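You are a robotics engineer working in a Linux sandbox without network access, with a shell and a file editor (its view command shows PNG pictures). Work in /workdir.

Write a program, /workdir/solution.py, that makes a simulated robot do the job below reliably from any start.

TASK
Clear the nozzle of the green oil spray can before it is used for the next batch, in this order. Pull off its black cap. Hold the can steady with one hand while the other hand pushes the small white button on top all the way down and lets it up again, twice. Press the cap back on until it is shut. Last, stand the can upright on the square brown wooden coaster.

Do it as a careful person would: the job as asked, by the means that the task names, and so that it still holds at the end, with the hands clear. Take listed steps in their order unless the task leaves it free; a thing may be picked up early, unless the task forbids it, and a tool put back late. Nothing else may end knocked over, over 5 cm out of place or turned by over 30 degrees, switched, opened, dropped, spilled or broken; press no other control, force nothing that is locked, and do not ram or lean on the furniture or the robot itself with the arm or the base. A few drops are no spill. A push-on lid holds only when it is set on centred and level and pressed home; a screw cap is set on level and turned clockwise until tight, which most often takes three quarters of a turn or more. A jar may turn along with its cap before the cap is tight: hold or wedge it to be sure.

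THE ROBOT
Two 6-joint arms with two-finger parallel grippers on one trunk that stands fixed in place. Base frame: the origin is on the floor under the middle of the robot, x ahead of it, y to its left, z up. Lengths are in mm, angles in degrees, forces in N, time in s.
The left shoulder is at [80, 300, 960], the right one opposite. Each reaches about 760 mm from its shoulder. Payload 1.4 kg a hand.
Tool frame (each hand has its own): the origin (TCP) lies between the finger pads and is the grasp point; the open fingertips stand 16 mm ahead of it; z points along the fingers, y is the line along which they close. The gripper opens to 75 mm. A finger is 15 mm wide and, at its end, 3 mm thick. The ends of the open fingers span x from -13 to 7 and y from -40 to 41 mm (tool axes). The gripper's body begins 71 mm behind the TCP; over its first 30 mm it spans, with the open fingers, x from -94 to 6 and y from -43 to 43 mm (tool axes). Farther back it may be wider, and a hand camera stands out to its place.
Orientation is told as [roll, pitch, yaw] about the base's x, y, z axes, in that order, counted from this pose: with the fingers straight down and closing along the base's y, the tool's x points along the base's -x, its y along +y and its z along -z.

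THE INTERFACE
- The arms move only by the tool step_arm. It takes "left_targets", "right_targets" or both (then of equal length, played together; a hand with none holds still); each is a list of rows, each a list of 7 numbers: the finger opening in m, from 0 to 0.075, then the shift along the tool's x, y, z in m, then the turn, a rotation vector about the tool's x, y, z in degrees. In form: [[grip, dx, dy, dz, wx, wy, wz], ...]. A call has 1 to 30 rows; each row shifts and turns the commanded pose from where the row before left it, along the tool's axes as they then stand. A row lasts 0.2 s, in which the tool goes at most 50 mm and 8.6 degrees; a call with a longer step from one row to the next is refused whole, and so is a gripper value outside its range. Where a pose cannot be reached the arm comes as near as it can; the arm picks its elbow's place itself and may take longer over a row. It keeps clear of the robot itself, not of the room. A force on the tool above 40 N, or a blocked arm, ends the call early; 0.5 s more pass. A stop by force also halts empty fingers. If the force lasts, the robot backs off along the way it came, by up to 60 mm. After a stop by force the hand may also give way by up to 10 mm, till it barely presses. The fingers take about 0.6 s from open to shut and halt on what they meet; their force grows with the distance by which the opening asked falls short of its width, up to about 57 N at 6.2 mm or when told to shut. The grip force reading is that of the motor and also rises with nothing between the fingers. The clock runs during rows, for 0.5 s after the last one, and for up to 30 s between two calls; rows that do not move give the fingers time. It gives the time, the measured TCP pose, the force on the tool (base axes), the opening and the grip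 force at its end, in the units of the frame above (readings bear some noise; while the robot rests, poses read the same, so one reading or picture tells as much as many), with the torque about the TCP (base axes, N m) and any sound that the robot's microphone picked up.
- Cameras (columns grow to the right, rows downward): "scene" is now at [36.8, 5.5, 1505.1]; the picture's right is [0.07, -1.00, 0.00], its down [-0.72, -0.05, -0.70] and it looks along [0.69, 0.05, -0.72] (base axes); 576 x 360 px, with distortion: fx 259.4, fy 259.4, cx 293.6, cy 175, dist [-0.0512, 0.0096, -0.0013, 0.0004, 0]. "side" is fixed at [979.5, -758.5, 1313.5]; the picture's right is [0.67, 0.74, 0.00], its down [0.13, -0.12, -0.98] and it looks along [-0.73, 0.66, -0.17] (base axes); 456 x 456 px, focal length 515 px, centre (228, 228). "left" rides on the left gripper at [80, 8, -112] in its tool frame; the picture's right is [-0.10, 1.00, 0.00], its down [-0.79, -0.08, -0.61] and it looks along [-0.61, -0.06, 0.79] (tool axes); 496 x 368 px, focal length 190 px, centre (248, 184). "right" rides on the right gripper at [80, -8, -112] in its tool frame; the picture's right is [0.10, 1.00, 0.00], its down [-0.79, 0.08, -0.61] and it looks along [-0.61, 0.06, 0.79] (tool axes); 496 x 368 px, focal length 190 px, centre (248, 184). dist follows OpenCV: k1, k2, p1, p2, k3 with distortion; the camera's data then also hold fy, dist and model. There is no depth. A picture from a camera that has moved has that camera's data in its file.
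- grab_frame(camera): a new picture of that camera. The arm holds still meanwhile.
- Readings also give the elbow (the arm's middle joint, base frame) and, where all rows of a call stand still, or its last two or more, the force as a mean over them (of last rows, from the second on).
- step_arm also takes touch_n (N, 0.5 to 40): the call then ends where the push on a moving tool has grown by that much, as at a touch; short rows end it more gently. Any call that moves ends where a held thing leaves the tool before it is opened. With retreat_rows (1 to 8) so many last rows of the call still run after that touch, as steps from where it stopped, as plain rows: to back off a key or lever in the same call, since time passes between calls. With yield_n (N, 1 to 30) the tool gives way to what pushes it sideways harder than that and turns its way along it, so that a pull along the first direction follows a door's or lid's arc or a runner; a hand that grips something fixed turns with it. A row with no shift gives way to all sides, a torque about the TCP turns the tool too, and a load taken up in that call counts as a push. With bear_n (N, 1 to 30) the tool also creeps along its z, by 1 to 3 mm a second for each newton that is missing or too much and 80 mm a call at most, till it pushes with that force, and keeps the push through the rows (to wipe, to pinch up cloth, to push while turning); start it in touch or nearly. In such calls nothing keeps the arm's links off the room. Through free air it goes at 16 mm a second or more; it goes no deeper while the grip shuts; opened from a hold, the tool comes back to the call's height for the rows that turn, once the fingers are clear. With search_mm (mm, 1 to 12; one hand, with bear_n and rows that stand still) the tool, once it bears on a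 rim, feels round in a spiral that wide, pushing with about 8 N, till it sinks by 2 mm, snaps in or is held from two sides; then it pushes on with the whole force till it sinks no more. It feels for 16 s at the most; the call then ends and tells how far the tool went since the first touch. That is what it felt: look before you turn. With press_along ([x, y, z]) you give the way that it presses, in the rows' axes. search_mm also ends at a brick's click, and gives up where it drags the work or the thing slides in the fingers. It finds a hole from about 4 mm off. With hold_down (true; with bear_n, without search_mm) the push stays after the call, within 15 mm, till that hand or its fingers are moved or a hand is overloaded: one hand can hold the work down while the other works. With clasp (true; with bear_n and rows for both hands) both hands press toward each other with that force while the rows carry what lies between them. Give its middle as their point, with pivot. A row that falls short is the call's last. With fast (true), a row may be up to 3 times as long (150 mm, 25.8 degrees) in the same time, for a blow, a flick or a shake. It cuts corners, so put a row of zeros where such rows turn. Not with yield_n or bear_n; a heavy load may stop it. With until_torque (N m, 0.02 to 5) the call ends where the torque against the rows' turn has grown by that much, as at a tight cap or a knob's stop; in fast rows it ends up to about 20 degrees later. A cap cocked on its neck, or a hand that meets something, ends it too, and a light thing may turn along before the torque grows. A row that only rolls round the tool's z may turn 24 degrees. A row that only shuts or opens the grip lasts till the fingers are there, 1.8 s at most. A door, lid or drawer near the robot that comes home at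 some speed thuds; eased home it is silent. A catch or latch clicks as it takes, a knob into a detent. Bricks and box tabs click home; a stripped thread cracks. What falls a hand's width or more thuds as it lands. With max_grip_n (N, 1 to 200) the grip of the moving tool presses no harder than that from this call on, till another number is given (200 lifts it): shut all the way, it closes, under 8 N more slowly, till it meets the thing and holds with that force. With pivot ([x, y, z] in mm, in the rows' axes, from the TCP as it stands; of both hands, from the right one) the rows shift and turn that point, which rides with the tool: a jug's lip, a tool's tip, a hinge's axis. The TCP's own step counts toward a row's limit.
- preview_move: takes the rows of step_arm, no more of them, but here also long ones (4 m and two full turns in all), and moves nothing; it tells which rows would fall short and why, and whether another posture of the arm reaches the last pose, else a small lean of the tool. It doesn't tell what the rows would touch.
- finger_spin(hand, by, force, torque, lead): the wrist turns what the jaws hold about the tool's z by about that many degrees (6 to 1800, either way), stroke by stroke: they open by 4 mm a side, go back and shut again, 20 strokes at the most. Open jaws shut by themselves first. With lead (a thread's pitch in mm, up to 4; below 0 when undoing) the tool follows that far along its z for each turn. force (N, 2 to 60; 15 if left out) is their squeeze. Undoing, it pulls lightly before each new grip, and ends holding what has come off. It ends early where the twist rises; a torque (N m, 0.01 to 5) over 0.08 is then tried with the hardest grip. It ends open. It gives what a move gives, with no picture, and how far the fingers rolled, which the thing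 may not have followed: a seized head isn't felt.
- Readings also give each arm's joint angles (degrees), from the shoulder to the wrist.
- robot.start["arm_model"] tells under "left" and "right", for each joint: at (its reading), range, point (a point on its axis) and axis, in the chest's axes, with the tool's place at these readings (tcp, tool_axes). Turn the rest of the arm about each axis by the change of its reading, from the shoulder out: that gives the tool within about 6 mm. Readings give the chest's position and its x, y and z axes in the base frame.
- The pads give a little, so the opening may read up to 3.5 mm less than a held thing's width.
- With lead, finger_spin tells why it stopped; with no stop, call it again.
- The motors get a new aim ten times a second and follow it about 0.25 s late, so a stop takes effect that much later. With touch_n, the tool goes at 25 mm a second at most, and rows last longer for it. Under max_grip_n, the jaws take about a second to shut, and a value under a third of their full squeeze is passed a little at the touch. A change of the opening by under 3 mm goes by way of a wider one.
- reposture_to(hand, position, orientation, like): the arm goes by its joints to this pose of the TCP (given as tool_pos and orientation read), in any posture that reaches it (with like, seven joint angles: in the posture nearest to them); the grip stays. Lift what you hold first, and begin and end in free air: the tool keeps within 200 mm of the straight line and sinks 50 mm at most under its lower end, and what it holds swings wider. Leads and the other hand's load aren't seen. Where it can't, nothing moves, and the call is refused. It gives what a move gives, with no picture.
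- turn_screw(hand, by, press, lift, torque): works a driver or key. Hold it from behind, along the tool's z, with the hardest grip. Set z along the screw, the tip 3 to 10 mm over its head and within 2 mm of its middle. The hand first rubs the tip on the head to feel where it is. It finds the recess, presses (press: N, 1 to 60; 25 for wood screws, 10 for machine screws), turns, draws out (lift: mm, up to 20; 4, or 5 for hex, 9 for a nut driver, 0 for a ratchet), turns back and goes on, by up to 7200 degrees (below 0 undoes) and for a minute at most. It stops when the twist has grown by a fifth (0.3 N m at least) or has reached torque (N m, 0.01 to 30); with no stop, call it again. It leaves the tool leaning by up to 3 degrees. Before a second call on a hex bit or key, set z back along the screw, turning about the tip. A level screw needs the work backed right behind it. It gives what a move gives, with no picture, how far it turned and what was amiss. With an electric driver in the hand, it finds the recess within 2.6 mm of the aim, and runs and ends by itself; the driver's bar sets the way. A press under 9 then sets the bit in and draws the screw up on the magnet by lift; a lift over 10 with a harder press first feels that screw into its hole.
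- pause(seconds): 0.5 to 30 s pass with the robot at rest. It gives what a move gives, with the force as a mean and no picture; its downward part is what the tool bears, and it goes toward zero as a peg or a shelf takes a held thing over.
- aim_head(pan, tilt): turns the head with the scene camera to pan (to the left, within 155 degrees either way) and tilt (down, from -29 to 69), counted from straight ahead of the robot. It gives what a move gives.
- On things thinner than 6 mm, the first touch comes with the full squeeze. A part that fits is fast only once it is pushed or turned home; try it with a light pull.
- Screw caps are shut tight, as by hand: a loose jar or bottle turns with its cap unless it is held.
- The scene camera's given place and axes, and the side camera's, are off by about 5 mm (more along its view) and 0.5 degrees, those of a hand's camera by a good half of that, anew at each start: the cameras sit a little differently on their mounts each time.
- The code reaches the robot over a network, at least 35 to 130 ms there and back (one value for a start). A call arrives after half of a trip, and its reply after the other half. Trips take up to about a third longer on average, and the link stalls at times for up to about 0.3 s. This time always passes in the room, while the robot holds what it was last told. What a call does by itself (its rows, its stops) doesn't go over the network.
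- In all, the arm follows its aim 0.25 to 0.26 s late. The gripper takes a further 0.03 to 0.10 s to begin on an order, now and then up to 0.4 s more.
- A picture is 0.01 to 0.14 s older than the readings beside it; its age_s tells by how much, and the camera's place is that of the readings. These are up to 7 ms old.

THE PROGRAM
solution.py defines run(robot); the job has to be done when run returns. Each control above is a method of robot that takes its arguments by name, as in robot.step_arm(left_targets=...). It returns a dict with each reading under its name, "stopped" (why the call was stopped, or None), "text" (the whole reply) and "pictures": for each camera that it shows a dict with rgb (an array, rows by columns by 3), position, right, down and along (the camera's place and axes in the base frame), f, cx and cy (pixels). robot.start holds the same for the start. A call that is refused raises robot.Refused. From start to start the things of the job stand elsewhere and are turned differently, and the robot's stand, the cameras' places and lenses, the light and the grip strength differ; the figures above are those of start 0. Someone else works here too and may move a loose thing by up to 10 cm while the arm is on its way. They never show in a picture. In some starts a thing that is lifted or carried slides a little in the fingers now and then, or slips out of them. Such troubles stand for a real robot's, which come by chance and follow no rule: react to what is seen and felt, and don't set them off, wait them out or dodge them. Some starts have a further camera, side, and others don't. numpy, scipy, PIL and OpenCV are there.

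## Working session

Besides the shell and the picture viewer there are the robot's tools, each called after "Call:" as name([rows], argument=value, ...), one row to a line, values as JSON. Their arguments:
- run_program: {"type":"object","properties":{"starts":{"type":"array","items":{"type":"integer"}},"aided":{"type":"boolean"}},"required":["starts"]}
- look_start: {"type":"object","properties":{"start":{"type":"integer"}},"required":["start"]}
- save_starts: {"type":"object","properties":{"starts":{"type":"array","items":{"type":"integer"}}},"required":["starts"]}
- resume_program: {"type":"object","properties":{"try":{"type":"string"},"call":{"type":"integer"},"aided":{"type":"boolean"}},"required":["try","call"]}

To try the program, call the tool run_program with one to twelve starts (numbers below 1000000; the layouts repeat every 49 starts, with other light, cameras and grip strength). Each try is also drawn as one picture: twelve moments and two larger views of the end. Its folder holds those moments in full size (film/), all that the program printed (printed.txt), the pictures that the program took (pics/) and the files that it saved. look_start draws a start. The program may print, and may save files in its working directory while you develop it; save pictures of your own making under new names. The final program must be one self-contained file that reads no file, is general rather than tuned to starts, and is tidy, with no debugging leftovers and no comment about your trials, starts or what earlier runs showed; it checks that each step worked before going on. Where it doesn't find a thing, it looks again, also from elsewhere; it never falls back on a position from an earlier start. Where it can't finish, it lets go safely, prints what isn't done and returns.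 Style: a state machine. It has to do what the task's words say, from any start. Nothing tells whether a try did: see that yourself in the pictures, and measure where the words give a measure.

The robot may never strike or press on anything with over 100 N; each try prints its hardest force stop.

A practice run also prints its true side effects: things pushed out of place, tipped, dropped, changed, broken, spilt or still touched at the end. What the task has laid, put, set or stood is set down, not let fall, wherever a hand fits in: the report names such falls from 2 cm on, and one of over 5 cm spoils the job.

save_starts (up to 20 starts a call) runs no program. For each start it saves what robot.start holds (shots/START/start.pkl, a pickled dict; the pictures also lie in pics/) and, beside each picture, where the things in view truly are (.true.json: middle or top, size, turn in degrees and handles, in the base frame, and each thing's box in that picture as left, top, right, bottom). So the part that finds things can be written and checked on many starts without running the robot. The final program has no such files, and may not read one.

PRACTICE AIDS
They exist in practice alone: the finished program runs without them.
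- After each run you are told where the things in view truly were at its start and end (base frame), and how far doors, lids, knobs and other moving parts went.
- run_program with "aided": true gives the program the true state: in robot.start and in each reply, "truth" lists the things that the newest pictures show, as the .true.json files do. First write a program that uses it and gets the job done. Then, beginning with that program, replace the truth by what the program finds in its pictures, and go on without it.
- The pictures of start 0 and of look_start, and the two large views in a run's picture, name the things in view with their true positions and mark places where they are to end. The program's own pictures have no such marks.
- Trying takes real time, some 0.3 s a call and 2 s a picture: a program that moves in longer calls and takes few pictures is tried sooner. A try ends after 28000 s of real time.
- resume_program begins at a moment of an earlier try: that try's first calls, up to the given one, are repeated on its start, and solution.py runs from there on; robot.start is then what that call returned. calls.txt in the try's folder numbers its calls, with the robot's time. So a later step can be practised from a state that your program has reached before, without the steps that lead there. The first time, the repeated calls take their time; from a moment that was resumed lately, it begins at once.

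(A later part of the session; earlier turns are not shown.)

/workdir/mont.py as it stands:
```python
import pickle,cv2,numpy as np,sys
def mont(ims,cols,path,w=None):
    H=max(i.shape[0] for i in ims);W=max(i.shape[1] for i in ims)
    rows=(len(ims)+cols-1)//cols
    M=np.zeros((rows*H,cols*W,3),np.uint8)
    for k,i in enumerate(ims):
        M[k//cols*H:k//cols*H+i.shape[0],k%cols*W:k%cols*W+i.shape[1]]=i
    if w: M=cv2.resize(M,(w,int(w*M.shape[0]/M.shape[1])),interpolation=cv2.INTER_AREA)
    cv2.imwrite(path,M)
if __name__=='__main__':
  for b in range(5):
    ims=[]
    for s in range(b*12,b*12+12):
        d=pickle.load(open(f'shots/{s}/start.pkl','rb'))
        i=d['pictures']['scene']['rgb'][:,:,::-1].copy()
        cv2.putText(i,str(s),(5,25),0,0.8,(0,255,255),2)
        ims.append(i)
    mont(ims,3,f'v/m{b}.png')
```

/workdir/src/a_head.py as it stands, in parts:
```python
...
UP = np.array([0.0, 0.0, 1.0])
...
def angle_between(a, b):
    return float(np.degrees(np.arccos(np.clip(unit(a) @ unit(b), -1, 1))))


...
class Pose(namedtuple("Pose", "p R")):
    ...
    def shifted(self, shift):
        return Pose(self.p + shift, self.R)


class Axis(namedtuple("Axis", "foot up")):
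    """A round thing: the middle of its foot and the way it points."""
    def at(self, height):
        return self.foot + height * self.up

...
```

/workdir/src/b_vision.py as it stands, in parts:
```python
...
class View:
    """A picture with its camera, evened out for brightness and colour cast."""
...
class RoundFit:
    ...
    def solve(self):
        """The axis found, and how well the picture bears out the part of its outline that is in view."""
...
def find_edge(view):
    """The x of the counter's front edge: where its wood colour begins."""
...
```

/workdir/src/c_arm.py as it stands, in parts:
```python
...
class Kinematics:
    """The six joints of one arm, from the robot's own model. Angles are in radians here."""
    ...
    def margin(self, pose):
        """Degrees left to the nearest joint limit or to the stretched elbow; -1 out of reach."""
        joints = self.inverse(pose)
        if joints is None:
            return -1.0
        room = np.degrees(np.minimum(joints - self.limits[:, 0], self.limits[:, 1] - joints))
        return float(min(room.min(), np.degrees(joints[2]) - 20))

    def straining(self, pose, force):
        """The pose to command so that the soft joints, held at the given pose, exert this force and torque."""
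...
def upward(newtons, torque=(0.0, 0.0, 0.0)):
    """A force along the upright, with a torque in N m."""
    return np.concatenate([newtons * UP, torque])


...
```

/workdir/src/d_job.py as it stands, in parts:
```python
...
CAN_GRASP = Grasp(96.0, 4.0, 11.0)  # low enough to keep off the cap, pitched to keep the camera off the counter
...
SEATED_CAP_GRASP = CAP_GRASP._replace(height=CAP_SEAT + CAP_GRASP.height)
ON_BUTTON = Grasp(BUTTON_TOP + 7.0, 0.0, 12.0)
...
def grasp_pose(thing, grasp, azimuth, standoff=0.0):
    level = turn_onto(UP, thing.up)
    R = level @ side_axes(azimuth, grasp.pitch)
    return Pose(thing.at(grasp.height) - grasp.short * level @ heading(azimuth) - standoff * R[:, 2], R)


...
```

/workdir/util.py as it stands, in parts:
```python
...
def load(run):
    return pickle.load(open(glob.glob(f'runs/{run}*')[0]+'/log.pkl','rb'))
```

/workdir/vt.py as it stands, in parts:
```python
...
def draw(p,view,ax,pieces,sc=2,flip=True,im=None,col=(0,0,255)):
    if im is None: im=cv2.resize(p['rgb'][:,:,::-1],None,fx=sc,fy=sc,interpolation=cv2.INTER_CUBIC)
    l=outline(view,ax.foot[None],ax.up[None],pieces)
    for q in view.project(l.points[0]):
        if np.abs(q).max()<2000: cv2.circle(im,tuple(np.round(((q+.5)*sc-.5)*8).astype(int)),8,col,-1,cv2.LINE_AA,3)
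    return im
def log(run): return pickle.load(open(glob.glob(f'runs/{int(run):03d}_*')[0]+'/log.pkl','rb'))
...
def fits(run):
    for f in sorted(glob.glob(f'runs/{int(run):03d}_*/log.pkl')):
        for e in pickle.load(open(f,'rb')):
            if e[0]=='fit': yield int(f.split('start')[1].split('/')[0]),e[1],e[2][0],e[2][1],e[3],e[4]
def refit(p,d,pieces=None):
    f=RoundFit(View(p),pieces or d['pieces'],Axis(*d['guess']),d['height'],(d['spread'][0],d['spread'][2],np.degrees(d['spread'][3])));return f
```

```bash
cd /workdir && cat build.py lg.py vt.py t7.py; ls runs | tail -20; cat runs/020_start1/dev.txt | cut -c1-220
```

```text
import sys,re
parts=''.join(open(f'src/{n}.py').read() for n in('a_head','b_vision','c_arm','d_job'))
if len(sys.argv)>1 and sys.argv[1]=='final': open('solution.py','w').write(parts)
elif len(sys.argv)>1: open('solution.py','w').write(parts+open(sys.argv[1]).read())
else:
    job=open('src/d_job.py').read();job=job[job.index('# -- the states'):]
    st=[n for n in re.findall(r'    def (\w+)\(self\):',job) if n!='run']
    open('solution.py','w').write(parts+f'\n_STATES={st}\n'+open('src/z_dev.py').read())
import pickle,sys,numpy as np
from scipy.spatial.transform import Rotation as Rot
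np.set_printoptions(precision=0,suppress=True,linewidth=200)
def ang(R):
    z=R[:,2];return np.degrees([np.arctan2(z[1],z[0]),-np.arcsin(z[2]),np.arcsin(R[2,1])])
def f(v): return '('+' '.join(f'{x:.0f}' for x in v)+')'
L=pickle.load(open(f'runs/{int(sys.argv[1]):03d}_start{sys.argv[2]}/log.pkl','rb'));a,b=int(sys.argv[3]),int(sys.argv[4]);last=None
for e in L:
    if e[0]=='call' and 'left_force' in e[3]: last=e[3]
    if not a<=e[1]<=b: continue
    T=e[4];tr=' '.join(f"{k[-3:]}{f(T[k]['centre'])}t{T[k].get('tilt')}" for k in('oil spray can','spray can cap') if k in T)
    if 'spray button' in T: tr+=f" btn{T['spray button'].get('now')}"
    if e[0]=='move':
        d=e[3];print(e[1],e[2][0],'aim',f(d['aim'][0]),'err',f(d['pose'][0]-d['aim'][0]),f(ang(d['pose'][1])-ang(d['aim'][1])),'trim',f(d['trim'][:3]),'F',f'{d["force"][2]:.0f}','read',f(last[e[2]+'_force']),'w',d['w'],tr)
    if e[0]=='fit':
        d=e[3];o=d['out'];print(e[1],'fit',f(o[0]+d['height']*o[1]),f(np.degrees(o[1][:2])),round(d['q'],2))
import pickle,glob,time,sys
exec(open('src/a_head.py').read()+open('src/b_vision.py').read())
from mont import mont
from kin import rot_of
np.set_printoptions(precision=2,suppress=True,linewidth=170)
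def frames(run):
    L=pickle.load(open(glob.glob(f'runs/{run}*')[0]+'/log.pkl','rb'));last=None;truth={}
    for k,e in enumerate(L):
        tag,r=e[:2]
        if 'left_tool_pos' in r: last=r
        for t in r.get('truth') or []: truth[t['name']]=t
        for c,p in (r.get('pictures') or {}).items():
            yield k,tag,c,p,last,dict(truth)
def draw(p,view,ax,pieces,sc=2,flip=True,im=None,col=(0,0,255)):
    if im is None: im=cv2.resize(p['rgb'][:,:,::-1],None,fx=sc,fy=sc,interpolation=cv2.INTER_CUBIC)
    l=outline(view,ax.foot[None],ax.up[None],pieces)
    for q in view.project(l.points[0]):
        if np.abs(q).max()<2000: cv2.circle(im,tuple(np.round(((q+.5)*sc-.5)*8).astype(int)),8,col,-1,cv2.LINE_AA,3)
    return im
def log(run): return pickle.load(open(glob.glob(f'runs/{int(run):03d}_*')[0]+'/log.pkl','rb'))
def crop(p,v,P,r=45,sc=4):
    u=np.round(v.project(np.array(P,float)[None])[0]).astype(int);im=cv2.copyMakeBorder(p['rgb'][:,:,::-1],r,r,r,r,0)
    return cv2.resize(im[u[1]:u[1]+2*r,u[0]:u[0]+2*r],None,fx=sc,fy=sc,interpolation=cv2.INTER_CUBIC)
def fits(run):
    for f in sorted(glob.glob(f'runs/{int(run):03d}_*/log.pkl')):
        for e in pickle.load(open(f,'rb')):
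            if e[0]=='fit': yield int(f.split('start')[1].split('/')[0]),e[1],e[2][0],e[2][1],e[3],e[4]
def refit(p,d,pieces=None):
    f=RoundFit(View(p),pieces or d['pieces'],Axis(*d['guess']),d['height'],(d['spread'][0],d['spread'][2],np.degrees(d['spread'][3])));return f
exec(open('vt.py').read())
ims=[]
for s,n in ((32,44),(32,56),(46,39),(46,48),(4,34),(4,45),(7,153),(1,90)):
    for e in pickle.load(open(f'runs/014_start{s}/log.pkl','rb')):
        if e[0]=='fit' and e[1]==n:
            p=e[2][1];v=View(p);d=e[3]
            ims.append(cv2.rotate(draw(p,v,Axis(*d['out']),d['pieces'])[:560,290:710],cv2.ROTATE_180))
mont(ims,4,'v/a.png',1500)
014_start32
014_start38
014_start39
014_start4
014_start46
014_start7
014_start9
015_start32
016_start32
017_start32
018_start1
019_start32
020_start1
020_start15
020_start21
020_start24
020_start32
020_start39
020_start4
020_start46
#0 t=0 get_ready 
#4 t=10 survey ay can[548, 131, 1016]t0 an cap[548, 131, 1104]t0 oaster[553, -94, 944]t0
#5 t=10 bring_can ay can[548, 131, 1016]t0 an cap[548, 131, 1104]t0 oaster[553, -94, 944]t0
  #7 fit right [ 555.4  133.1 1014.6] d [ 10.9   1.1 -21.4] lean [0.9 0.1] q 0.76
  #11 fit right [ 556.6  129.9 1020.3] d [ 1.2 -3.3  5.6] lean [0.7 1.6] q 0.69
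  #13 fit right [ 556.   127.6 1020.9] d [-0.6 -2.3  0.7] lean [1.1 2.5] q 0.54
  #16 fit right [ 554.5  128.2 1035.4] d [-2.4  0.2 -0. ] lean [1.7 3. ] q 0.46
  #22 fit right [ 507.4   96.5 1051.7] d [-2.9 -1.1 -1.6] lean [0.1 3.2] q 0.46
  #27 fit right [ 506.3   92.7 1035.1] d [-3.  -1.2 -1. ] lean [0.3 3.4] q 0.46
#36 t=44 hold_can ay can[505, 102, 1016]t0 an cap[505, 102, 1104]t0 oaster[553, -94, 944]t0
  #38 fit right [ 507.8   94.5 1024. ] d [  7.8  -5.5 -12. ] lean [1.9 0.4] q 0.72
  #42 fit right [ 509.2   96.3 1025.4] d [1.3 1.8 1.3] lean [1.8 1.1] q 0.63
  #45 fit right [ 510.9   93.8 1024.3] d [ 1.7 -2.5 -1. ] lean [1.7 1.9] q 0.50
  #49 fit right [ 511.7   92.6 1025.2] d [ 0.8 -1.2  0.9] lean [1.6 1.8] q 0.51
#50 t=57 pull_cap ay can[501, 102, 1016]t1 an cap[500, 102, 1105]t1 oaster[553, -94, 944]t0
  #52 fit left [ 489.9   99.3 1088.8] d [-10.1  -0.7 -27.2] lean [3.3 3.2] q 0.51
  #55 fit left [ 505.5   97.4 1102.6] d [15.6 -1.9 13.8] lean [ 1.7 -0.1] q 0.63
  #61 fit left [ 508.1   98.6 1103. ] d [2.6 1.3 0.4] lean [ 2.5 -2.1] q 0.68
  #63 None ['heard: pop']
#64 t=77 park_cap ay can[502, 100, 1016]t0 an cap[500, 97, 1139]t1 oaster[553, -94, 944]t0
  #66 stopped in row 14 (left hand): the arm was blocked; the commanded pose is now the measured one ['stops so far: 1', 'stopped in row 14 (left hand): the arm was blocked; the commanded pose is now the measured one']
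  SETBACK stopped in row 14 (left hand): the arm was blocked; the commanded pose is now the measured one
#66 t=83 end ay can[486, 121, 1018]t7 an cap[474, 153, 1106]t36 oaster[553, -94, 944]t0
```

```bash
cd /workdir && python lg.py 20 1 56 67 | cut -c1-260; cat runs/020_start24/dev.txt | cut -c1-220 | tail -20
```

```text
56 l aim (493 127 1120) err (-1 -1 3) (0 -1 0) trim (-1 -1 2) F 0 read (-8 0 -6) w 75.1 can(501 102 1016)t1 cap(500 102 1105)t1
57 l aim (504 100 1103) err (-3 0 11) (0 -1 1) trim (-1 -1 2) F 0 read (0 1 2) w 75.1 can(501 102 1016)t1 cap(500 102 1105)t1
58 l aim (504 100 1103) err (-0 -0 6) (0 -1 1) trim (2 -1 -7) F 0 read (-3 1 1) w 75.1 can(502 101 1016)t1 cap(500 101 1105)t1
59 l aim (504 100 1103) err (1 -0 3) (0 -1 1) trim (2 -1 -13) F 0 read (6 1 4) w 75.1 can(502 100 1016)t1 cap(501 100 1105)t1
60 l aim (504 100 1103) err (1 1 -1) (0 0 0) trim (1 -1 -15) F 0 read (-6 2 -1) w 75.1 can(502 100 1016)t1 cap(501 100 1105)t1
61 fit (508 99 1103) (3 -2) 0.68
62 l aim (504 100 1103) err (4 2 -2) (1 0 1) trim (1 -1 -15) F 0 read (0 2 3) w 56.3 can(501 100 1016)t1 cap(500 100 1105)t1
63 l aim (504 100 1103) err (6 -8 34) (0 -6 5) trim (1 -1 -15) F 7 read (1 1 1) w 56.3 can(502 100 1016)t0 cap(500 88 1142)t8
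63 r aim (511 90 1024) err (2 -0 -3) (-0 0 1) trim (1 -0 -3) F -7 read (-1 -0 6) w 55.1 can(502 100 1016)t0 cap(500 88 1142)t8
64 l aim (511 101 1148) err (-0 -0 -13) (-1 1 -1) trim (1 -1 -15) F 0 read (-12 1 -10) w 56.3 can(502 100 1016)t0 cap(500 97 1139)t1
64 r aim (511 90 1024) err (1 0 -1) (-0 -0 0) trim (1 -0 -3) F 0 read (-5 -2 -0) w 55.1 can(502 100 1016)t0 cap(500 97 1139)t1
65 l aim (479 174 1148) err (3 -25 -17) (-5 -1 -2) trim (1 -1 -15) F 0 read (7 -7 3) w 56.3 can(480 120 1018)t4 cap(473 146 1133)t1
66 l aim (487 160 1098) err (0 0 0) (0 0 0) trim (0 0 0) F 0 read (-2 -2 -1) w 56.0 can(486 121 1018)t7 cap(474 153 1106)t36
#4 t=11 survey ay can[609, 57, 1016]t0 an cap[609, 57, 1104]t0 oaster[643, -84, 944]t0
#6 t=12 bring_can ay can[609, 57, 1016]t0 an cap[609, 57, 1104]t0 oaster[643, -84, 944]t0
  #9 fit right [ 611.1   70.3 1055.8] d [ 2.1  2.3 19.8] lean [-3.3 -3.8] q 0.70
  #14 fit right [ 607.6   65.  1056.1] d [-3.5 -5.3  0.2] lean [-2.6 -2.9] q 0.61
  #17 fit right [ 604.4   64.7 1051.4] d [-3.3 -0.3 -4.6] lean [-1.8 -2.3] q 0.56
  #22 fit right [ 605.5   65.1 1053.7] d [1.1 0.4 2.2] lean [-2.5 -3.2] q 0.50
  #27 fit right [ 605.6   63.4 1054.6] d [ 0.2 -1.7  0.9] lean [-2.1 -2.6] q 0.51
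  #33 fit right [ 605.3   63.5 1067.5] d [  0.2   0.5 -16.2] lean [ 0.8 -1. ] q 0.52
  SLID [16.   0.2  2.5] 3.905420191231737
  #35 fit right [ 605.9   63.8 1086.9] d [-1.1 -1.1 -2.4] lean [-3.2 -3.8] q 0.51
  #39 fit right [ 547.    90.  1075.2] d [-1.  -1.9 -2.6] lean [-1.3 -3.1] q 0.52
  #43 fit right [ 541.3   94.1 1065.9] d [-0.5 -2.  -2.8] lean [-1.1 -3. ] q 0.54
#52 t=58 hold_can ay can[549, 89, 1016]t0 an cap[549, 89, 1104]t0 oaster[643, -84, 944]t0
  #54 fit right [ 547.5   94.7 1044.8] d [-0.5 -5.3  8.8] lean [-1.7 -0.8] q 0.70
  #57 fit right [ 542.5   97.9 1045.9] d [-5.   3.2  1.1] lean [-1.7  0.2] q 0.62
  #60 fit right [ 542.4   98.2 1046.6] d [-0.1  0.4  0.7] lean [-1.7  0.5] q 0.48
#61 t=67 pull_cap ay can[551, 89, 1016]t0 an cap[551, 89, 1105]t0 oaster[643, -84, 944]t0
  #62 None ["left hand out of reach, approached as far as the arm can: row 14 (row 14: the arm can't take that pose from this posture; short by 8.0 mm and 2.0 degrees)"]
  SETBACK a pose was out of reach
#62 t=70 end ay can[551, 89, 1016]t0 an cap[551, 89, 1105]t0 oaster[643, -84, 944]t0
```

```bash
cd /workdir && cat > t9.py <<'E'
exec(open('vt.py').read())
ims=[]
for s,n in ((21,17),(32,23),(32,27),(39,197),(39,199),(46,25),(4,35),(24,33)):
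    for e in pickle.load(open(f'runs/020_start{s}/log.pkl','rb')):
        if e[0]=='fit' and e[1]==n:
            p=e[2][1];v=View(p);d=e[3]
            im=draw(p,v,Axis(*d['guess']),d['pieces'],col=(255,0,0))
            im=draw(p,v,Axis(*d['out']),d['pieces'],im=im)
            ims.append(cv2.rotate(im[:640,270:730],cv2.ROTATE_180));print(s,n,d['q']);break
mont(ims,4,'v/a.png',1700)
E
python t9.py
```

```text
21 17 0.41483170645577566
32 23 0.4080530196901352
32 27 0.39406809731135295
39 197 0.4251391395689949
39 199 0.4064704350062779
46 25 0.41634707980685765
4 35 0.5271409655374194
24 33 0.5226488190937818
```

View /workdir/v/a.png

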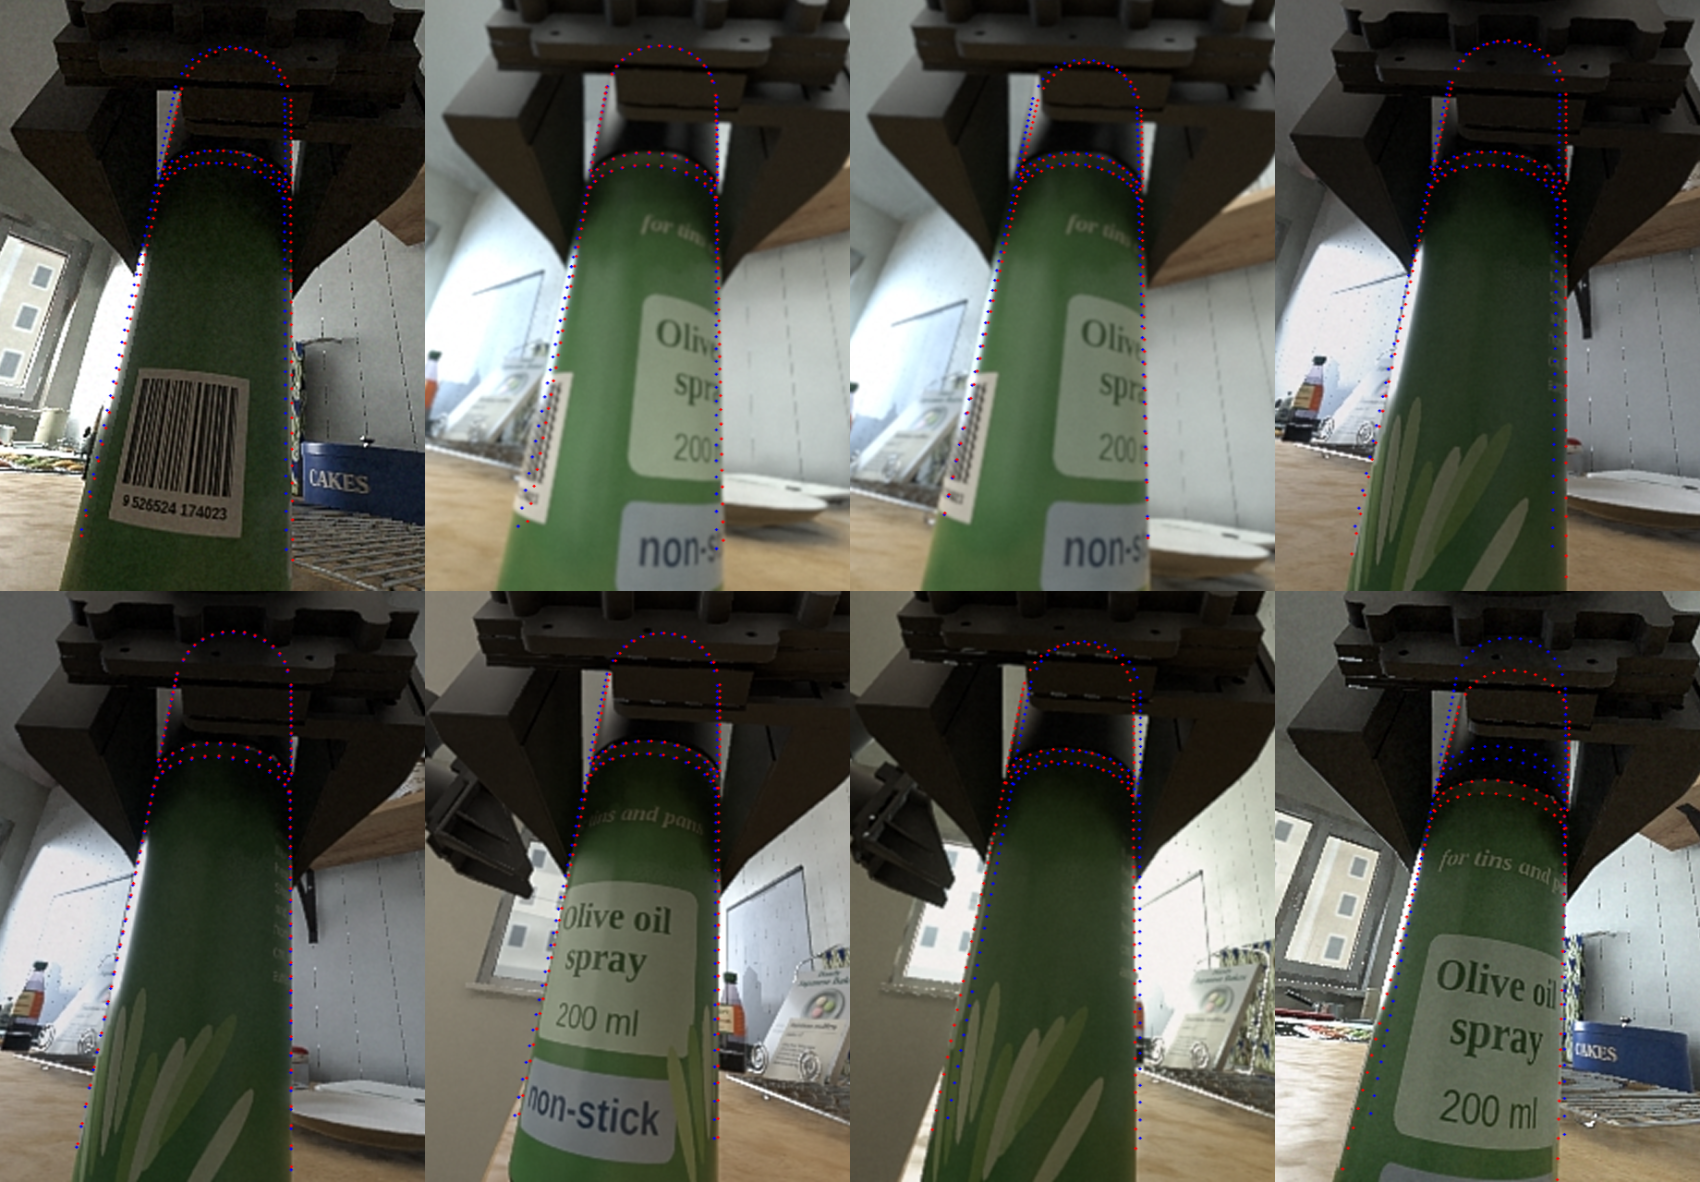

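```bash
cd /workdir && cat > t10.py <<'E'
import pickle
exec(open('src/a_head.py').read()+open('src/b_vision.py').read()+open('src/c_arm.py').read()+open('src/d_job.py').read())
S=pickle.load(open('shots/24/start.pkl','rb'))
K={n:Kinematics(S['arm_model'][n],np.array(S['chest position'])) for n in('left','right')}
print(np.degrees(K['left'].limits).round())
for x in (415,460,510,555):
  for y in (100,140):
    can=Axis(np.array([x,y,940.]),UP)
    print(x,y,'R90',round(K['right'].margin(grasp_pose(can,CAN_GRASP,90))),round(K['right'].margin(grasp_pose(can,CAN_GRASP,90,90).shifted(30*UP))),end=' | ')
    for az in (-67,-60,-55,-50):
        P=grasp_pose(can,SEATED_CAP_GRASP,az)
        l=[grasp_pose(can,SEATED_CAP_GRASP,az,90).shifted(30*UP),P,P.shifted(60*UP),K['left'].straining(P,upward(14)),K['left'].straining(P,upward(-20)),K['left'].straining(grasp_pose(can,ON_BUTTON,az-4),upward(-22))]
        print(az,[round(K['left'].margin(p)) for p in l],'lag',round(np.linalg.norm(K['left'].straining(P,upward(-10)).p-P.p)/10,1),end=' ')
    print()
E
python t10.py
cat > t11.py <<'E'
exec(open('vt.py').read())
for s,n,cam,p,d,T in fits(20):
    if s not in (21,32,39,46,24,4): continue
    f=refit(p,d);f.view.maps[250:]=np.nan
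    a,q=f.solve();o=Axis(*d['out']);h=d['height']
    if d['q']<0.56: print(s,n,d['state'],d['last'][cam+'_gripper_width'],'q %.2f -> %.2f'%(d['q'],q),(a.at(h)-o.at(h)).round(1),round(angle_between(a.up,o.up),1))
E
python t11.py
```

```text
[[-148.  173.]
 [ -88.  118.]
 [   2.  175.]
 [ -88.   88.]
 [   2.  178.]
 [-118.  118.]]
415 100 R90 34 24 | -67 [13, 44, 29, 40, 29, 36] lag 5.8 -60 [23, 50, 36, 48, 33, 43] lag 6.3 -55 [28, 53, 39, 54, 35, 48] lag 6.7 -50 [32, 55, 41, 60, 36, 48] lag 7.1 
415 140 R90 38 28 | -67 [1, 38, 23, 34, 25, 32] lag 5.2 -60 [14, 45, 31, 41, 30, 37] lag 5.7 -55 [21, 49, 35, 47, 32, 42] lag 6.1 -50 [26, 52, 38, 53, 34, 47] lag 6.5 
460 100 R90 31 21 | -67 [11, 42, 25, 38, 27, 35] lag 6.0 -60 [22, 49, 33, 46, 32, 41] lag 6.5 -55 [28, 52, 37, 52, 34, 47] lag 6.9 -50 [33, 55, 40, 58, 36, 52] lag 7.3 
460 140 R90 35 26 | -67 [-1, 36, 19, 33, 24, 31] lag 5.4 -60 [14, 44, 29, 40, 29, 37] lag 6.0 -55 [22, 49, 33, 46, 32, 41] lag 6.4 -50 [27, 52, 37, 52, 34, 46] lag 6.8 
510 100 R90 28 20 | -67 [0, 37, -1, 37, 23, 35] lag 6.3 -60 [19, 45, 21, 44, 29, 40] lag 6.8 -55 [26, 49, 28, 49, 32, 45] lag 7.2 -50 [31, 53, 33, 53, 34, 51] lag 7.6 
510 140 R90 32 24 | -67 [-1, 31, -1, 33, 19, 31] lag 5.8 -60 [11, 41, 21, 39, 26, 36] lag 6.3 -55 [20, 46, 29, 45, 30, 41] lag 6.7 -50 [27, 50, 34, 50, 33, 45] lag 7.1 
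555 100 R90 25 18 | -67 [-1, 17, -1, 14, 13, 34] lag 6.5 -60 [-1, 31, -1, 27, 22, 40] lag 7.1 -55 [18, 37, -1, 33, 27, 44] lag 7.5 -50 [28, 41, 2, 37, 30, 50] lag 7.8 
555 140 R90 8 20 | -67 [-1, 16, -1, 13, 9, 31] lag 6.1 -60 [-1, 31, -1, 27, 20, 36] lag 6.6 -55 [13, 38, -1, 34, 25, 40] lag 7.0 -50 [23, 43, 8, 39, 29, 45] lag 7.4 
21 17 bring_can 54.6 q 0.41 -> 0.48 [1.1 2.2 2.1] 0.7
21 17 bring_can 54.6 q 0.42 -> 0.45 [0.1 0.  0.2] 0.1
24 17 bring_can 75.0 q 0.56 -> 0.65 [-0.1 -0.2 -0.3] 0.1
24 22 bring_can 75.0 q 0.50 -> 0.62 [-0.  -0.  -0.1] 0.3
24 27 bring_can 75.0 q 0.51 -> 0.61 [0.1 0.1 0.4] 0.1
24 33 bring_can 56.4 q 0.52 -> 0.55 [0.8 1.7 1.5] 0.8
24 35 bring_can 56.4 q 0.51 -> 0.56 [ 0.8 -0.2  0.7] 0.4
24 39 bring_can 56.4 q 0.52 -> 0.59 [-0.  0.  0.] 0.0
24 43 bring_can 56.4 q 0.54 -> 0.61 [-0.  -0.1 -0.1] 0.1
24 60 hold_can 75.0 q 0.48 -> 0.60 [ 0.  -0.2  0. ] 0.3
32 17 bring_can 75.0 q 0.55 -> 0.65 [ 0.  -0.   0.2] 0.0
32 20 bring_can 75.0 q 0.52 -> 0.61 [-0.1 -0.   0. ] 0.0
32 23 bring_can 55.0 q 0.41 -> 0.47 [ 0.  -0.1 -0. ] 0.1
32 23 bring_can 55.0 q 0.44 -> 0.49 [0.2 0.1 0.4] 0.1
32 25 bring_can 55.0 q 0.40 -> 0.48 [0.1 0.  0.1] 0.2
32 25 bring_can 55.0 q 0.42 -> 0.46 [-0.8 -1.1 -2. ] 4.7
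32 27 bring_can 55.0 q 0.39 -> 0.49 [-4.7 -2.4 -6.2] 1.0
32 27 bring_can 55.0 q 0.41 -> 0.49 [-0.1 -0.   0. ] 0.3
39 16 bring_can 55.1 q 0.52 -> 0.53 [ 0.3 -0.1  0.3] 0.3
39 21 bring_can 55.1 q 0.50 -> 0.52 [ 0.2 -0.1  0.2] 0.3
39 25 bring_can 55.1 q 0.50 -> 0.52 [ 0.2 -0.   0.2] 0.2
39 28 bring_can 55.1 q 0.51 -> 0.53 [ 0.3 -0.1  0.4] 0.4
39 49 hold_can 75.1 q 0.45 -> 0.60 [-0.1 -0.4 -0.8] 0.4
39 54 hold_can 75.1 q 0.51 -> 0.63 [0.  0.2 0.2] 0.1
39 57 hold_can 75.1 q 0.49 -> 0.61 [-0.1 -0.5 -0.2] 1.6
39 189 stand_can 74.9 q 0.52 -> 0.64 [-0.4 -0.5 -0.3] 0.6
39 194 stand_can 74.9 q 0.52 -> 0.61 [-0.5 -0.6 -0.3] 1.1
39 197 stand_can 54.4 q 0.43 -> 0.50 [5.6 2.3 4.5] 1.0
39 199 stand_can 54.4 q 0.41 -> 0.48 [-0.3 -0.1 -0.1] 0.4
39 199 stand_can 54.4 q 0.41 -> 0.48 [-0.2 -0.2 -0.1] 0.2
4 25 bring_can 55.0 q 0.54 -> 0.60 [-0.  -0.   0.1] 0.1
4 31 bring_can 55.0 q 0.56 -> 0.61 [ 0.1  0.1 -0. ] 0.2
4 35 bring_can 55.0 q 0.53 -> 0.59 [0.  0.1 0.1] 0.2
4 37 bring_can 55.0 q 0.48 -> 0.54 [0.  0.1 0.1] 0.0
4 42 bring_can 55.0 q 0.50 -> 0.57 [0.1 0.3 0.3] 0.2
4 60 hold_can 74.9 q 0.54 -> 0.65 [0.  0.1 0.1] 0.1
4 178 stand_can 55.0 q 0.50 -> 0.54 [-0.2 -0.3  0.2] 1.0
4 184 stand_can 55.0 q 0.51 -> 0.54 [0.2 0.1 0.1] 0.5
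4 187 stand_can 55.0 q 0.48 -> 0.58 [0.3 1.3 1.2] 2.2
4 190 stand_can 55.0 q 0.50 -> 0.55 [0.3 0.3 0.2] 0.2
46 14 bring_can 75.0 q 0.53 -> 0.65 [0.1 0.1 0.2] 0.1
46 19 bring_can 75.0 q 0.55 -> 0.65 [0.1 0.1 0.1] 0.1
46 22 bring_can 55.1 q 0.44 -> 0.51 [0.1 0.2 0.1] 0.4
46 25 bring_can 55.1 q 0.42 -> 0.51 [0.  0.2 0.1] 0.2
46 25 bring_can 55.1 q 0.42 -> 0.51 [0.1 0.3 0.4] 0.2
```

```bash
cd /workdir && cat > t10.py <<'E'
import pickle
exec(open('src/a_head.py').read()+open('src/b_vision.py').read()+open('src/c_arm.py').read()+open('src/d_job.py').read())
S=pickle.load(open('shots/24/start.pkl','rb'))
K={n:Kinematics(S['arm_model'][n],np.array(S['chest position'])) for n in('left','right')}
def top(P):
    for h in range(0,260,5):
        if K['left'].margin(P.shifted(h*UP))<0: return h
    return 260
for x in (415,460,510,545,560):
  for y in (100,140):
    can=Axis(np.array([x,y,940.]),UP)
    print(x,y,end=' | ')
    for pitch in (30,24,15):
      print('p',pitch,[top(grasp_pose(can,SEATED_CAP_GRASP._replace(pitch=pitch),az)) for az in (-67,-60,-53,-46,-39,-32)],end=' ')
    print([round(np.linalg.norm(K['left'].straining(P,upward(-10)).p-P.p)/10,1) for P in [grasp_pose(can,SEATED_CAP_GRASP,az) for az in (-67,-53,-39,-32)]])
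E
python t10.py; python - <<'E'
import json,glob,collections
c=collections.Counter()
import pickle
exec(open('/workdir/src/a_head.py').read()+open('/workdir/src/b_vision.py').read())
for s in range(49):
    S=pickle.load(open(f'/workdir/shots/{s}/start.pkl','rb'))
    T={t['name']:t for t in json.load(open(glob.glob(f'/workdir/shots/{s}/**/*scene*.true.json',recursive=True)[0]))} if 0 else None
    e,r=find_edge(View(S['pictures']['scene']))
    print(s,int(e),end='; ')
E
```

```text
415 100 | p 30 [130, 140, 150, 160, 160, 165] p 24 [155, 170, 180, 185, 190, 190] p 15 [200, 210, 220, 225, 230, 230] [np.float64(5.8), np.float64(6.9), np.float64(7.7), np.float64(7.8)]
415 140 | p 30 [120, 140, 150, 160, 165, 170] p 24 [150, 165, 180, 185, 190, 195] p 15 [195, 210, 220, 225, 230, 235] [np.float64(5.2), np.float64(6.3), np.float64(7.3), np.float64(7.6)]
460 100 | p 30 [100, 115, 130, 135, 140, 145] p 24 [130, 145, 155, 165, 170, 175] p 15 [175, 190, 200, 205, 210, 215] [np.float64(6.0), np.float64(7.1), np.float64(7.9), np.float64(8.1)]
460 140 | p 30 [100, 115, 130, 140, 145, 150] p 24 [125, 145, 155, 165, 175, 180] p 15 [170, 185, 200, 210, 215, 220] [np.float64(5.4), np.float64(6.5), np.float64(7.5), np.float64(7.9)]
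510 100 | p 30 [60, 80, 95, 105, 115, 115] p 24 [90, 110, 125, 135, 145, 145] p 15 [140, 160, 170, 180, 190, 190] [np.float64(6.3), np.float64(7.3), np.float64(8.2), np.float64(8.5)]
510 140 | p 30 [60, 80, 95, 110, 120, 125] p 24 [90, 110, 125, 140, 150, 155] p 15 [135, 155, 170, 185, 190, 200] [np.float64(5.8), np.float64(6.8), np.float64(7.8), np.float64(8.2)]
545 100 | p 30 [30, 50, 65, 80, 90, 95] p 24 [60, 80, 100, 110, 120, 125] p 15 [110, 130, 145, 160, 165, 170] [np.float64(6.5), np.float64(7.6), np.float64(8.5), np.float64(8.8)]
545 140 | p 30 [25, 50, 70, 85, 95, 100] p 24 [55, 80, 100, 115, 125, 130] p 15 [105, 130, 150, 160, 170, 180] [np.float64(6.0), np.float64(7.1), np.float64(8.1), np.float64(8.5)]
560 100 | p 30 [10, 35, 55, 65, 75, 80] p 24 [45, 70, 85, 100, 110, 115] p 15 [95, 120, 135, 145, 155, 160] [np.float64(6.5), np.float64(7.7), np.float64(8.6), np.float64(8.9)]
560 140 | p 30 [10, 35, 55, 70, 80, 90] p 24 [40, 70, 90, 105, 115, 120] p 15 [95, 120, 135, 150, 160, 170] [np.float64(6.1), np.float64(7.2), np.float64(8.2), np.float64(8.6)]
0 350; 1 438; 2 348; 3 346; 4 340; 5 440; 6 394; 7 342; 8 448; 9 442; 10 346; 11 348; 12 444; 13 440; 14 346; 15 396; 16 384; 17 354; 18 446; 19 336; 20 436; 21 440; 22 436; 23 350; 24 490; 25 348; 26 388; 27 342; 28 342; 29 430; 30 386; 31 348; 32 396; 33 392; 34 392; 35 344; 36 348; 37 348; 38 486; 39 442; 40 344; 41 402; 42 350; 43 344; 44 340; 45 392; 46 338; 47 444; 48 352; 
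```

```bash
cd /workdir && grep -n "press_button\|fetch_cap\|click" runs/020_start15/dev.txt runs/020_start4/dev.txt runs/020_start39/dev.txt | cut -c1-150; a=$(grep "press_button" runs/020_start15/dev.txt | head -1 | sed 's/#\([0-9]*\).*/\1/'); python lg.py 20 15 $((a+8)) $((a+38)) | cut -c1-200; ls runs/020_start15 runs/020_start15/pics | head -30; cat runs/020_start15/printed.txt
```

```text
runs/020_start15/dev.txt:26:#87 t=106 press_button ay can[462, 91, 1016]t0 an cap[466, 225, 971]t0 oaster[484, -122, 944]t0
runs/020_start15/dev.txt:31:  #103 None ['heard: click']
runs/020_start15/dev.txt:34:  #115 None ['heard: click']
runs/020_start15/dev.txt:35:#121 t=149 fetch_cap ay can[462, 92, 1016]t0 an cap[466, 225, 971]t0 oaster[484, -122, 944]t0
runs/020_start4/dev.txt:28:#88 t=107 press_button ay can[416, 107, 1016]t0 an cap[420, 238, 971]t0 oaster[481, -41, 944]t0
runs/020_start4/dev.txt:32:  #99 None ['heard: click']
runs/020_start4/dev.txt:36:  #114 None ['heard: click']
runs/020_start4/dev.txt:37:#120 t=149 fetch_cap ay can[416, 107, 1016]t0 an cap[420, 238, 971]t0 oaster[481, -41, 944]t0
runs/020_start39/dev.txt:28:#100 t=121 press_button ay can[501, 110, 1016]t0 an cap[511, 243, 971]t0 oaster[646, -144, 944]t0
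runs/020_start39/dev.txt:32:  #113 None ['heard: click']
runs/020_start39/dev.txt:35:  #125 None ['heard: click']
runs/020_start39/dev.txt:36:#134 t=165 fetch_cap ay can[501, 110, 1016]t0 an cap[511, 243, 971]t0 oaster[646, -144, 944]t0
95 l aim (464 83 1134) err (1 -1 2) (-0 -0 0) trim (3 -1 1) F 0 read (-4 2 -4) w 0.0 can(462 91 1016)t0 cap(466 225 971)t0 btn-0.0
96 l aim (464 83 1134) err (1 -0 -0) (0 0 0) trim (2 -1 -0) F 0 read (-4 0 -4) w 0.0 can(462 91 1016)t0 cap(466 225 971)t0 btn-0.0
97 fit (461 85 1121) (2 1) 0.63
98 l aim (461 85 1136) err (3 -2 -3) (0 1 -0) trim (2 -1 -0) F 0 read (3 -1 2) w 0.0 can(462 91 1016)t0 cap(466 225 971)t0 btn-0.0
99 l aim (461 85 1136) err (1 -1 -2) (-0 0 -0) trim (-1 1 3) F 0 read (4 -1 1) w 0.0 can(462 91 1016)t0 cap(466 225 971)t0 btn-0.0
100 l aim (461 85 1136) err (1 1 0) (0 -0 -0) trim (-2 2 4) F 0 read (4 -0 2) w 0.0 can(462 91 1016)t0 cap(466 225 971)t0 btn-0.0
101 fit (462 86 1121) (1 0) 0.63
102 l aim (461 85 1121) err (-1 1 0) (-0 -0 -0) trim (-2 2 4) F 0 read (2 -0 -2) w 0.0 can(462 91 1016)t0 cap(466 225 971)t0 btn-0.0
103 l aim (461 85 1121) err (-1 2 -9) (0 1 -1) trim (-2 2 4) F -13 read (-2 -1 9) w 0.0 can(462 91 1016)t0 cap(466 225 971)t0 btn2.6
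104 l aim (461 85 1121) err (-2 1 -1) (-0 0 -0) trim (-2 2 4) F 0 read (-4 -0 -4) w 0.0 can(462 91 1016)t0 cap(466 225 971)t0 btn-0.0
105 l aim (461 85 1136) err (-2 1 -1) (-0 -0 -0) trim (-2 2 4) F 0 read (2 0 -1) w 0.0 can(462 91 1016)t0 cap(466 225 971)t0 btn-0.0
106 l aim (461 85 1136) err (-1 1 2) (0 -0 0) trim (-1 1 6) F 0 read (-1 1 -1) w 0.0 can(462 91 1016)t0 cap(466 225 971)t0 btn-0.0
107 l aim (461 85 1136) err (-1 1 2) (0 -0 0) trim (0 1 3) F 0 read (-5 0 -4) w 0.0 can(462 91 1016)t0 cap(466 225 971)t0 btn-0.0
108 l aim (461 85 1136) err (-1 0 1) (-0 0 -0) trim (1 -0 1) F 0 read (-6 2 -5) w 0.0 can(462 91 1016)t0 cap(466 225 971)t0 btn-0.0
109 l aim (462 86 1151) err (-1 1 2) (-0 -0 -0) trim (1 -0 1) F 0 read (-5 -1 -3) w 0.0 can(462 91 1016)t0 cap(466 225 971)t0 btn-0.0
110 fit (460 88 1121) (1 1) 0.63
111 l aim (460 88 1136) err (2 -2 -2) (-0 1 -1) trim (1 -0 1) F 0 read (4 0 3) w 0.0 can(462 91 1016)t0 cap(466 225 971)t0 btn-0.0
112 l aim (460 88 1136) err (1 -1 -0) (0 0 0) trim (-1 2 4) F 0 read (0 -2 -1) w 0.0 can(462 91 1016)t0 cap(466 225 971)t0 btn-0.0
113 fit (462 86 1121) (1 0) 0.63
114 l aim (460 88 1121) err (1 0 1) (0 0 0) trim (-1 2 4) F 0 read (3 0 2) w 0.0 can(462 91 1016)t0 cap(466 225 971)t0 btn-0.0
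115 l aim (460 88 1121) err (1 1 -8) (0 1 -1) trim (-1 2 4) F -13 read (3 -1 12) w 0.0 can(462 92 1016)t0 cap(466 225 971)t0 btn2.5
116 l aim (460 88 1121) err (0 0 -1) (0 -0 0) trim (-1 2 4) F 0 read (1 0 1) w 0.0 can(462 92 1016)t0 cap(466 225 971)t0 btn-0.0
117 l aim (460 88 1136) err (1 -0 1) (0 -0 1) trim (-1 2 4) F 0 read (-2 -0 -2) w 0.0 can(462 92 1016)t0 cap(466 225 971)t0 btn-0.0
118 l aim (438 153 1150) err (2 -0 -3) (0 0 -0) trim (-1 2 4) F 0 read (0 -0 -2) w 0.0 can(462 92 1016)t0 cap(466 225 971)t0 btn-0.0
119 l aim (438 153 1175) err (-1 -0 3) (0 -0 1) trim (-1 2 4) F 0 read (-6 -3 -5) w 0.0 can(462 92 1016)t0 cap(466 225 971)t0 btn-0.0
120 l aim (335 330 1110) err (2 -0 3) (0 -1 0) trim (0 0 0) F 0 read (1 1 0) w 0.0 can(462 92 1016)t0 cap(466 225 971)t0 btn-0.0
121 l aim (335 330 1110) err (2 -1 3) (-0 -1 0) trim (0 0 0) F 0 read (0 0 1) w 74.9 can(462 92 1016)t0 cap(466 225 971)t0 btn-0.0
123 l aim (415 292 1058) err (0 1 -2) (1 -0 0) trim (0 0 0) F 0 read (-2 -2 -3) w 74.9 can(462 92 1016)t0 cap(466 225 971)t0 btn-0.0
124 fit (472 223 983) (-1 2) 0.84
125 l aim (401 295 1034) err (1 -1 -1) (-0 1 -0) trim (0 0 0) F 0 read (2 1 2) w 74.9 can(462 92 1016)t0 cap(466 225 971)t0 btn-0.0
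runs/020_start15:
calls.txt
dev.txt
film
film.png
log.pkl
pics
printed.txt
solution.py

runs/020_start15/pics:
000_left.json
000_left.png
000_right.json
000_right.png
000_scene.json
000_scene.png
000_side.json
000_side.png
008_scene.json
008_scene.png
010_right.json
010_right.png
015_right.json
015_right.png
020_right.json
020_right.png
025_right.json
025_right.png
029_right.json
#135 shut_cap slid [-0.4  4.2 -0.3] 1
Done.
```

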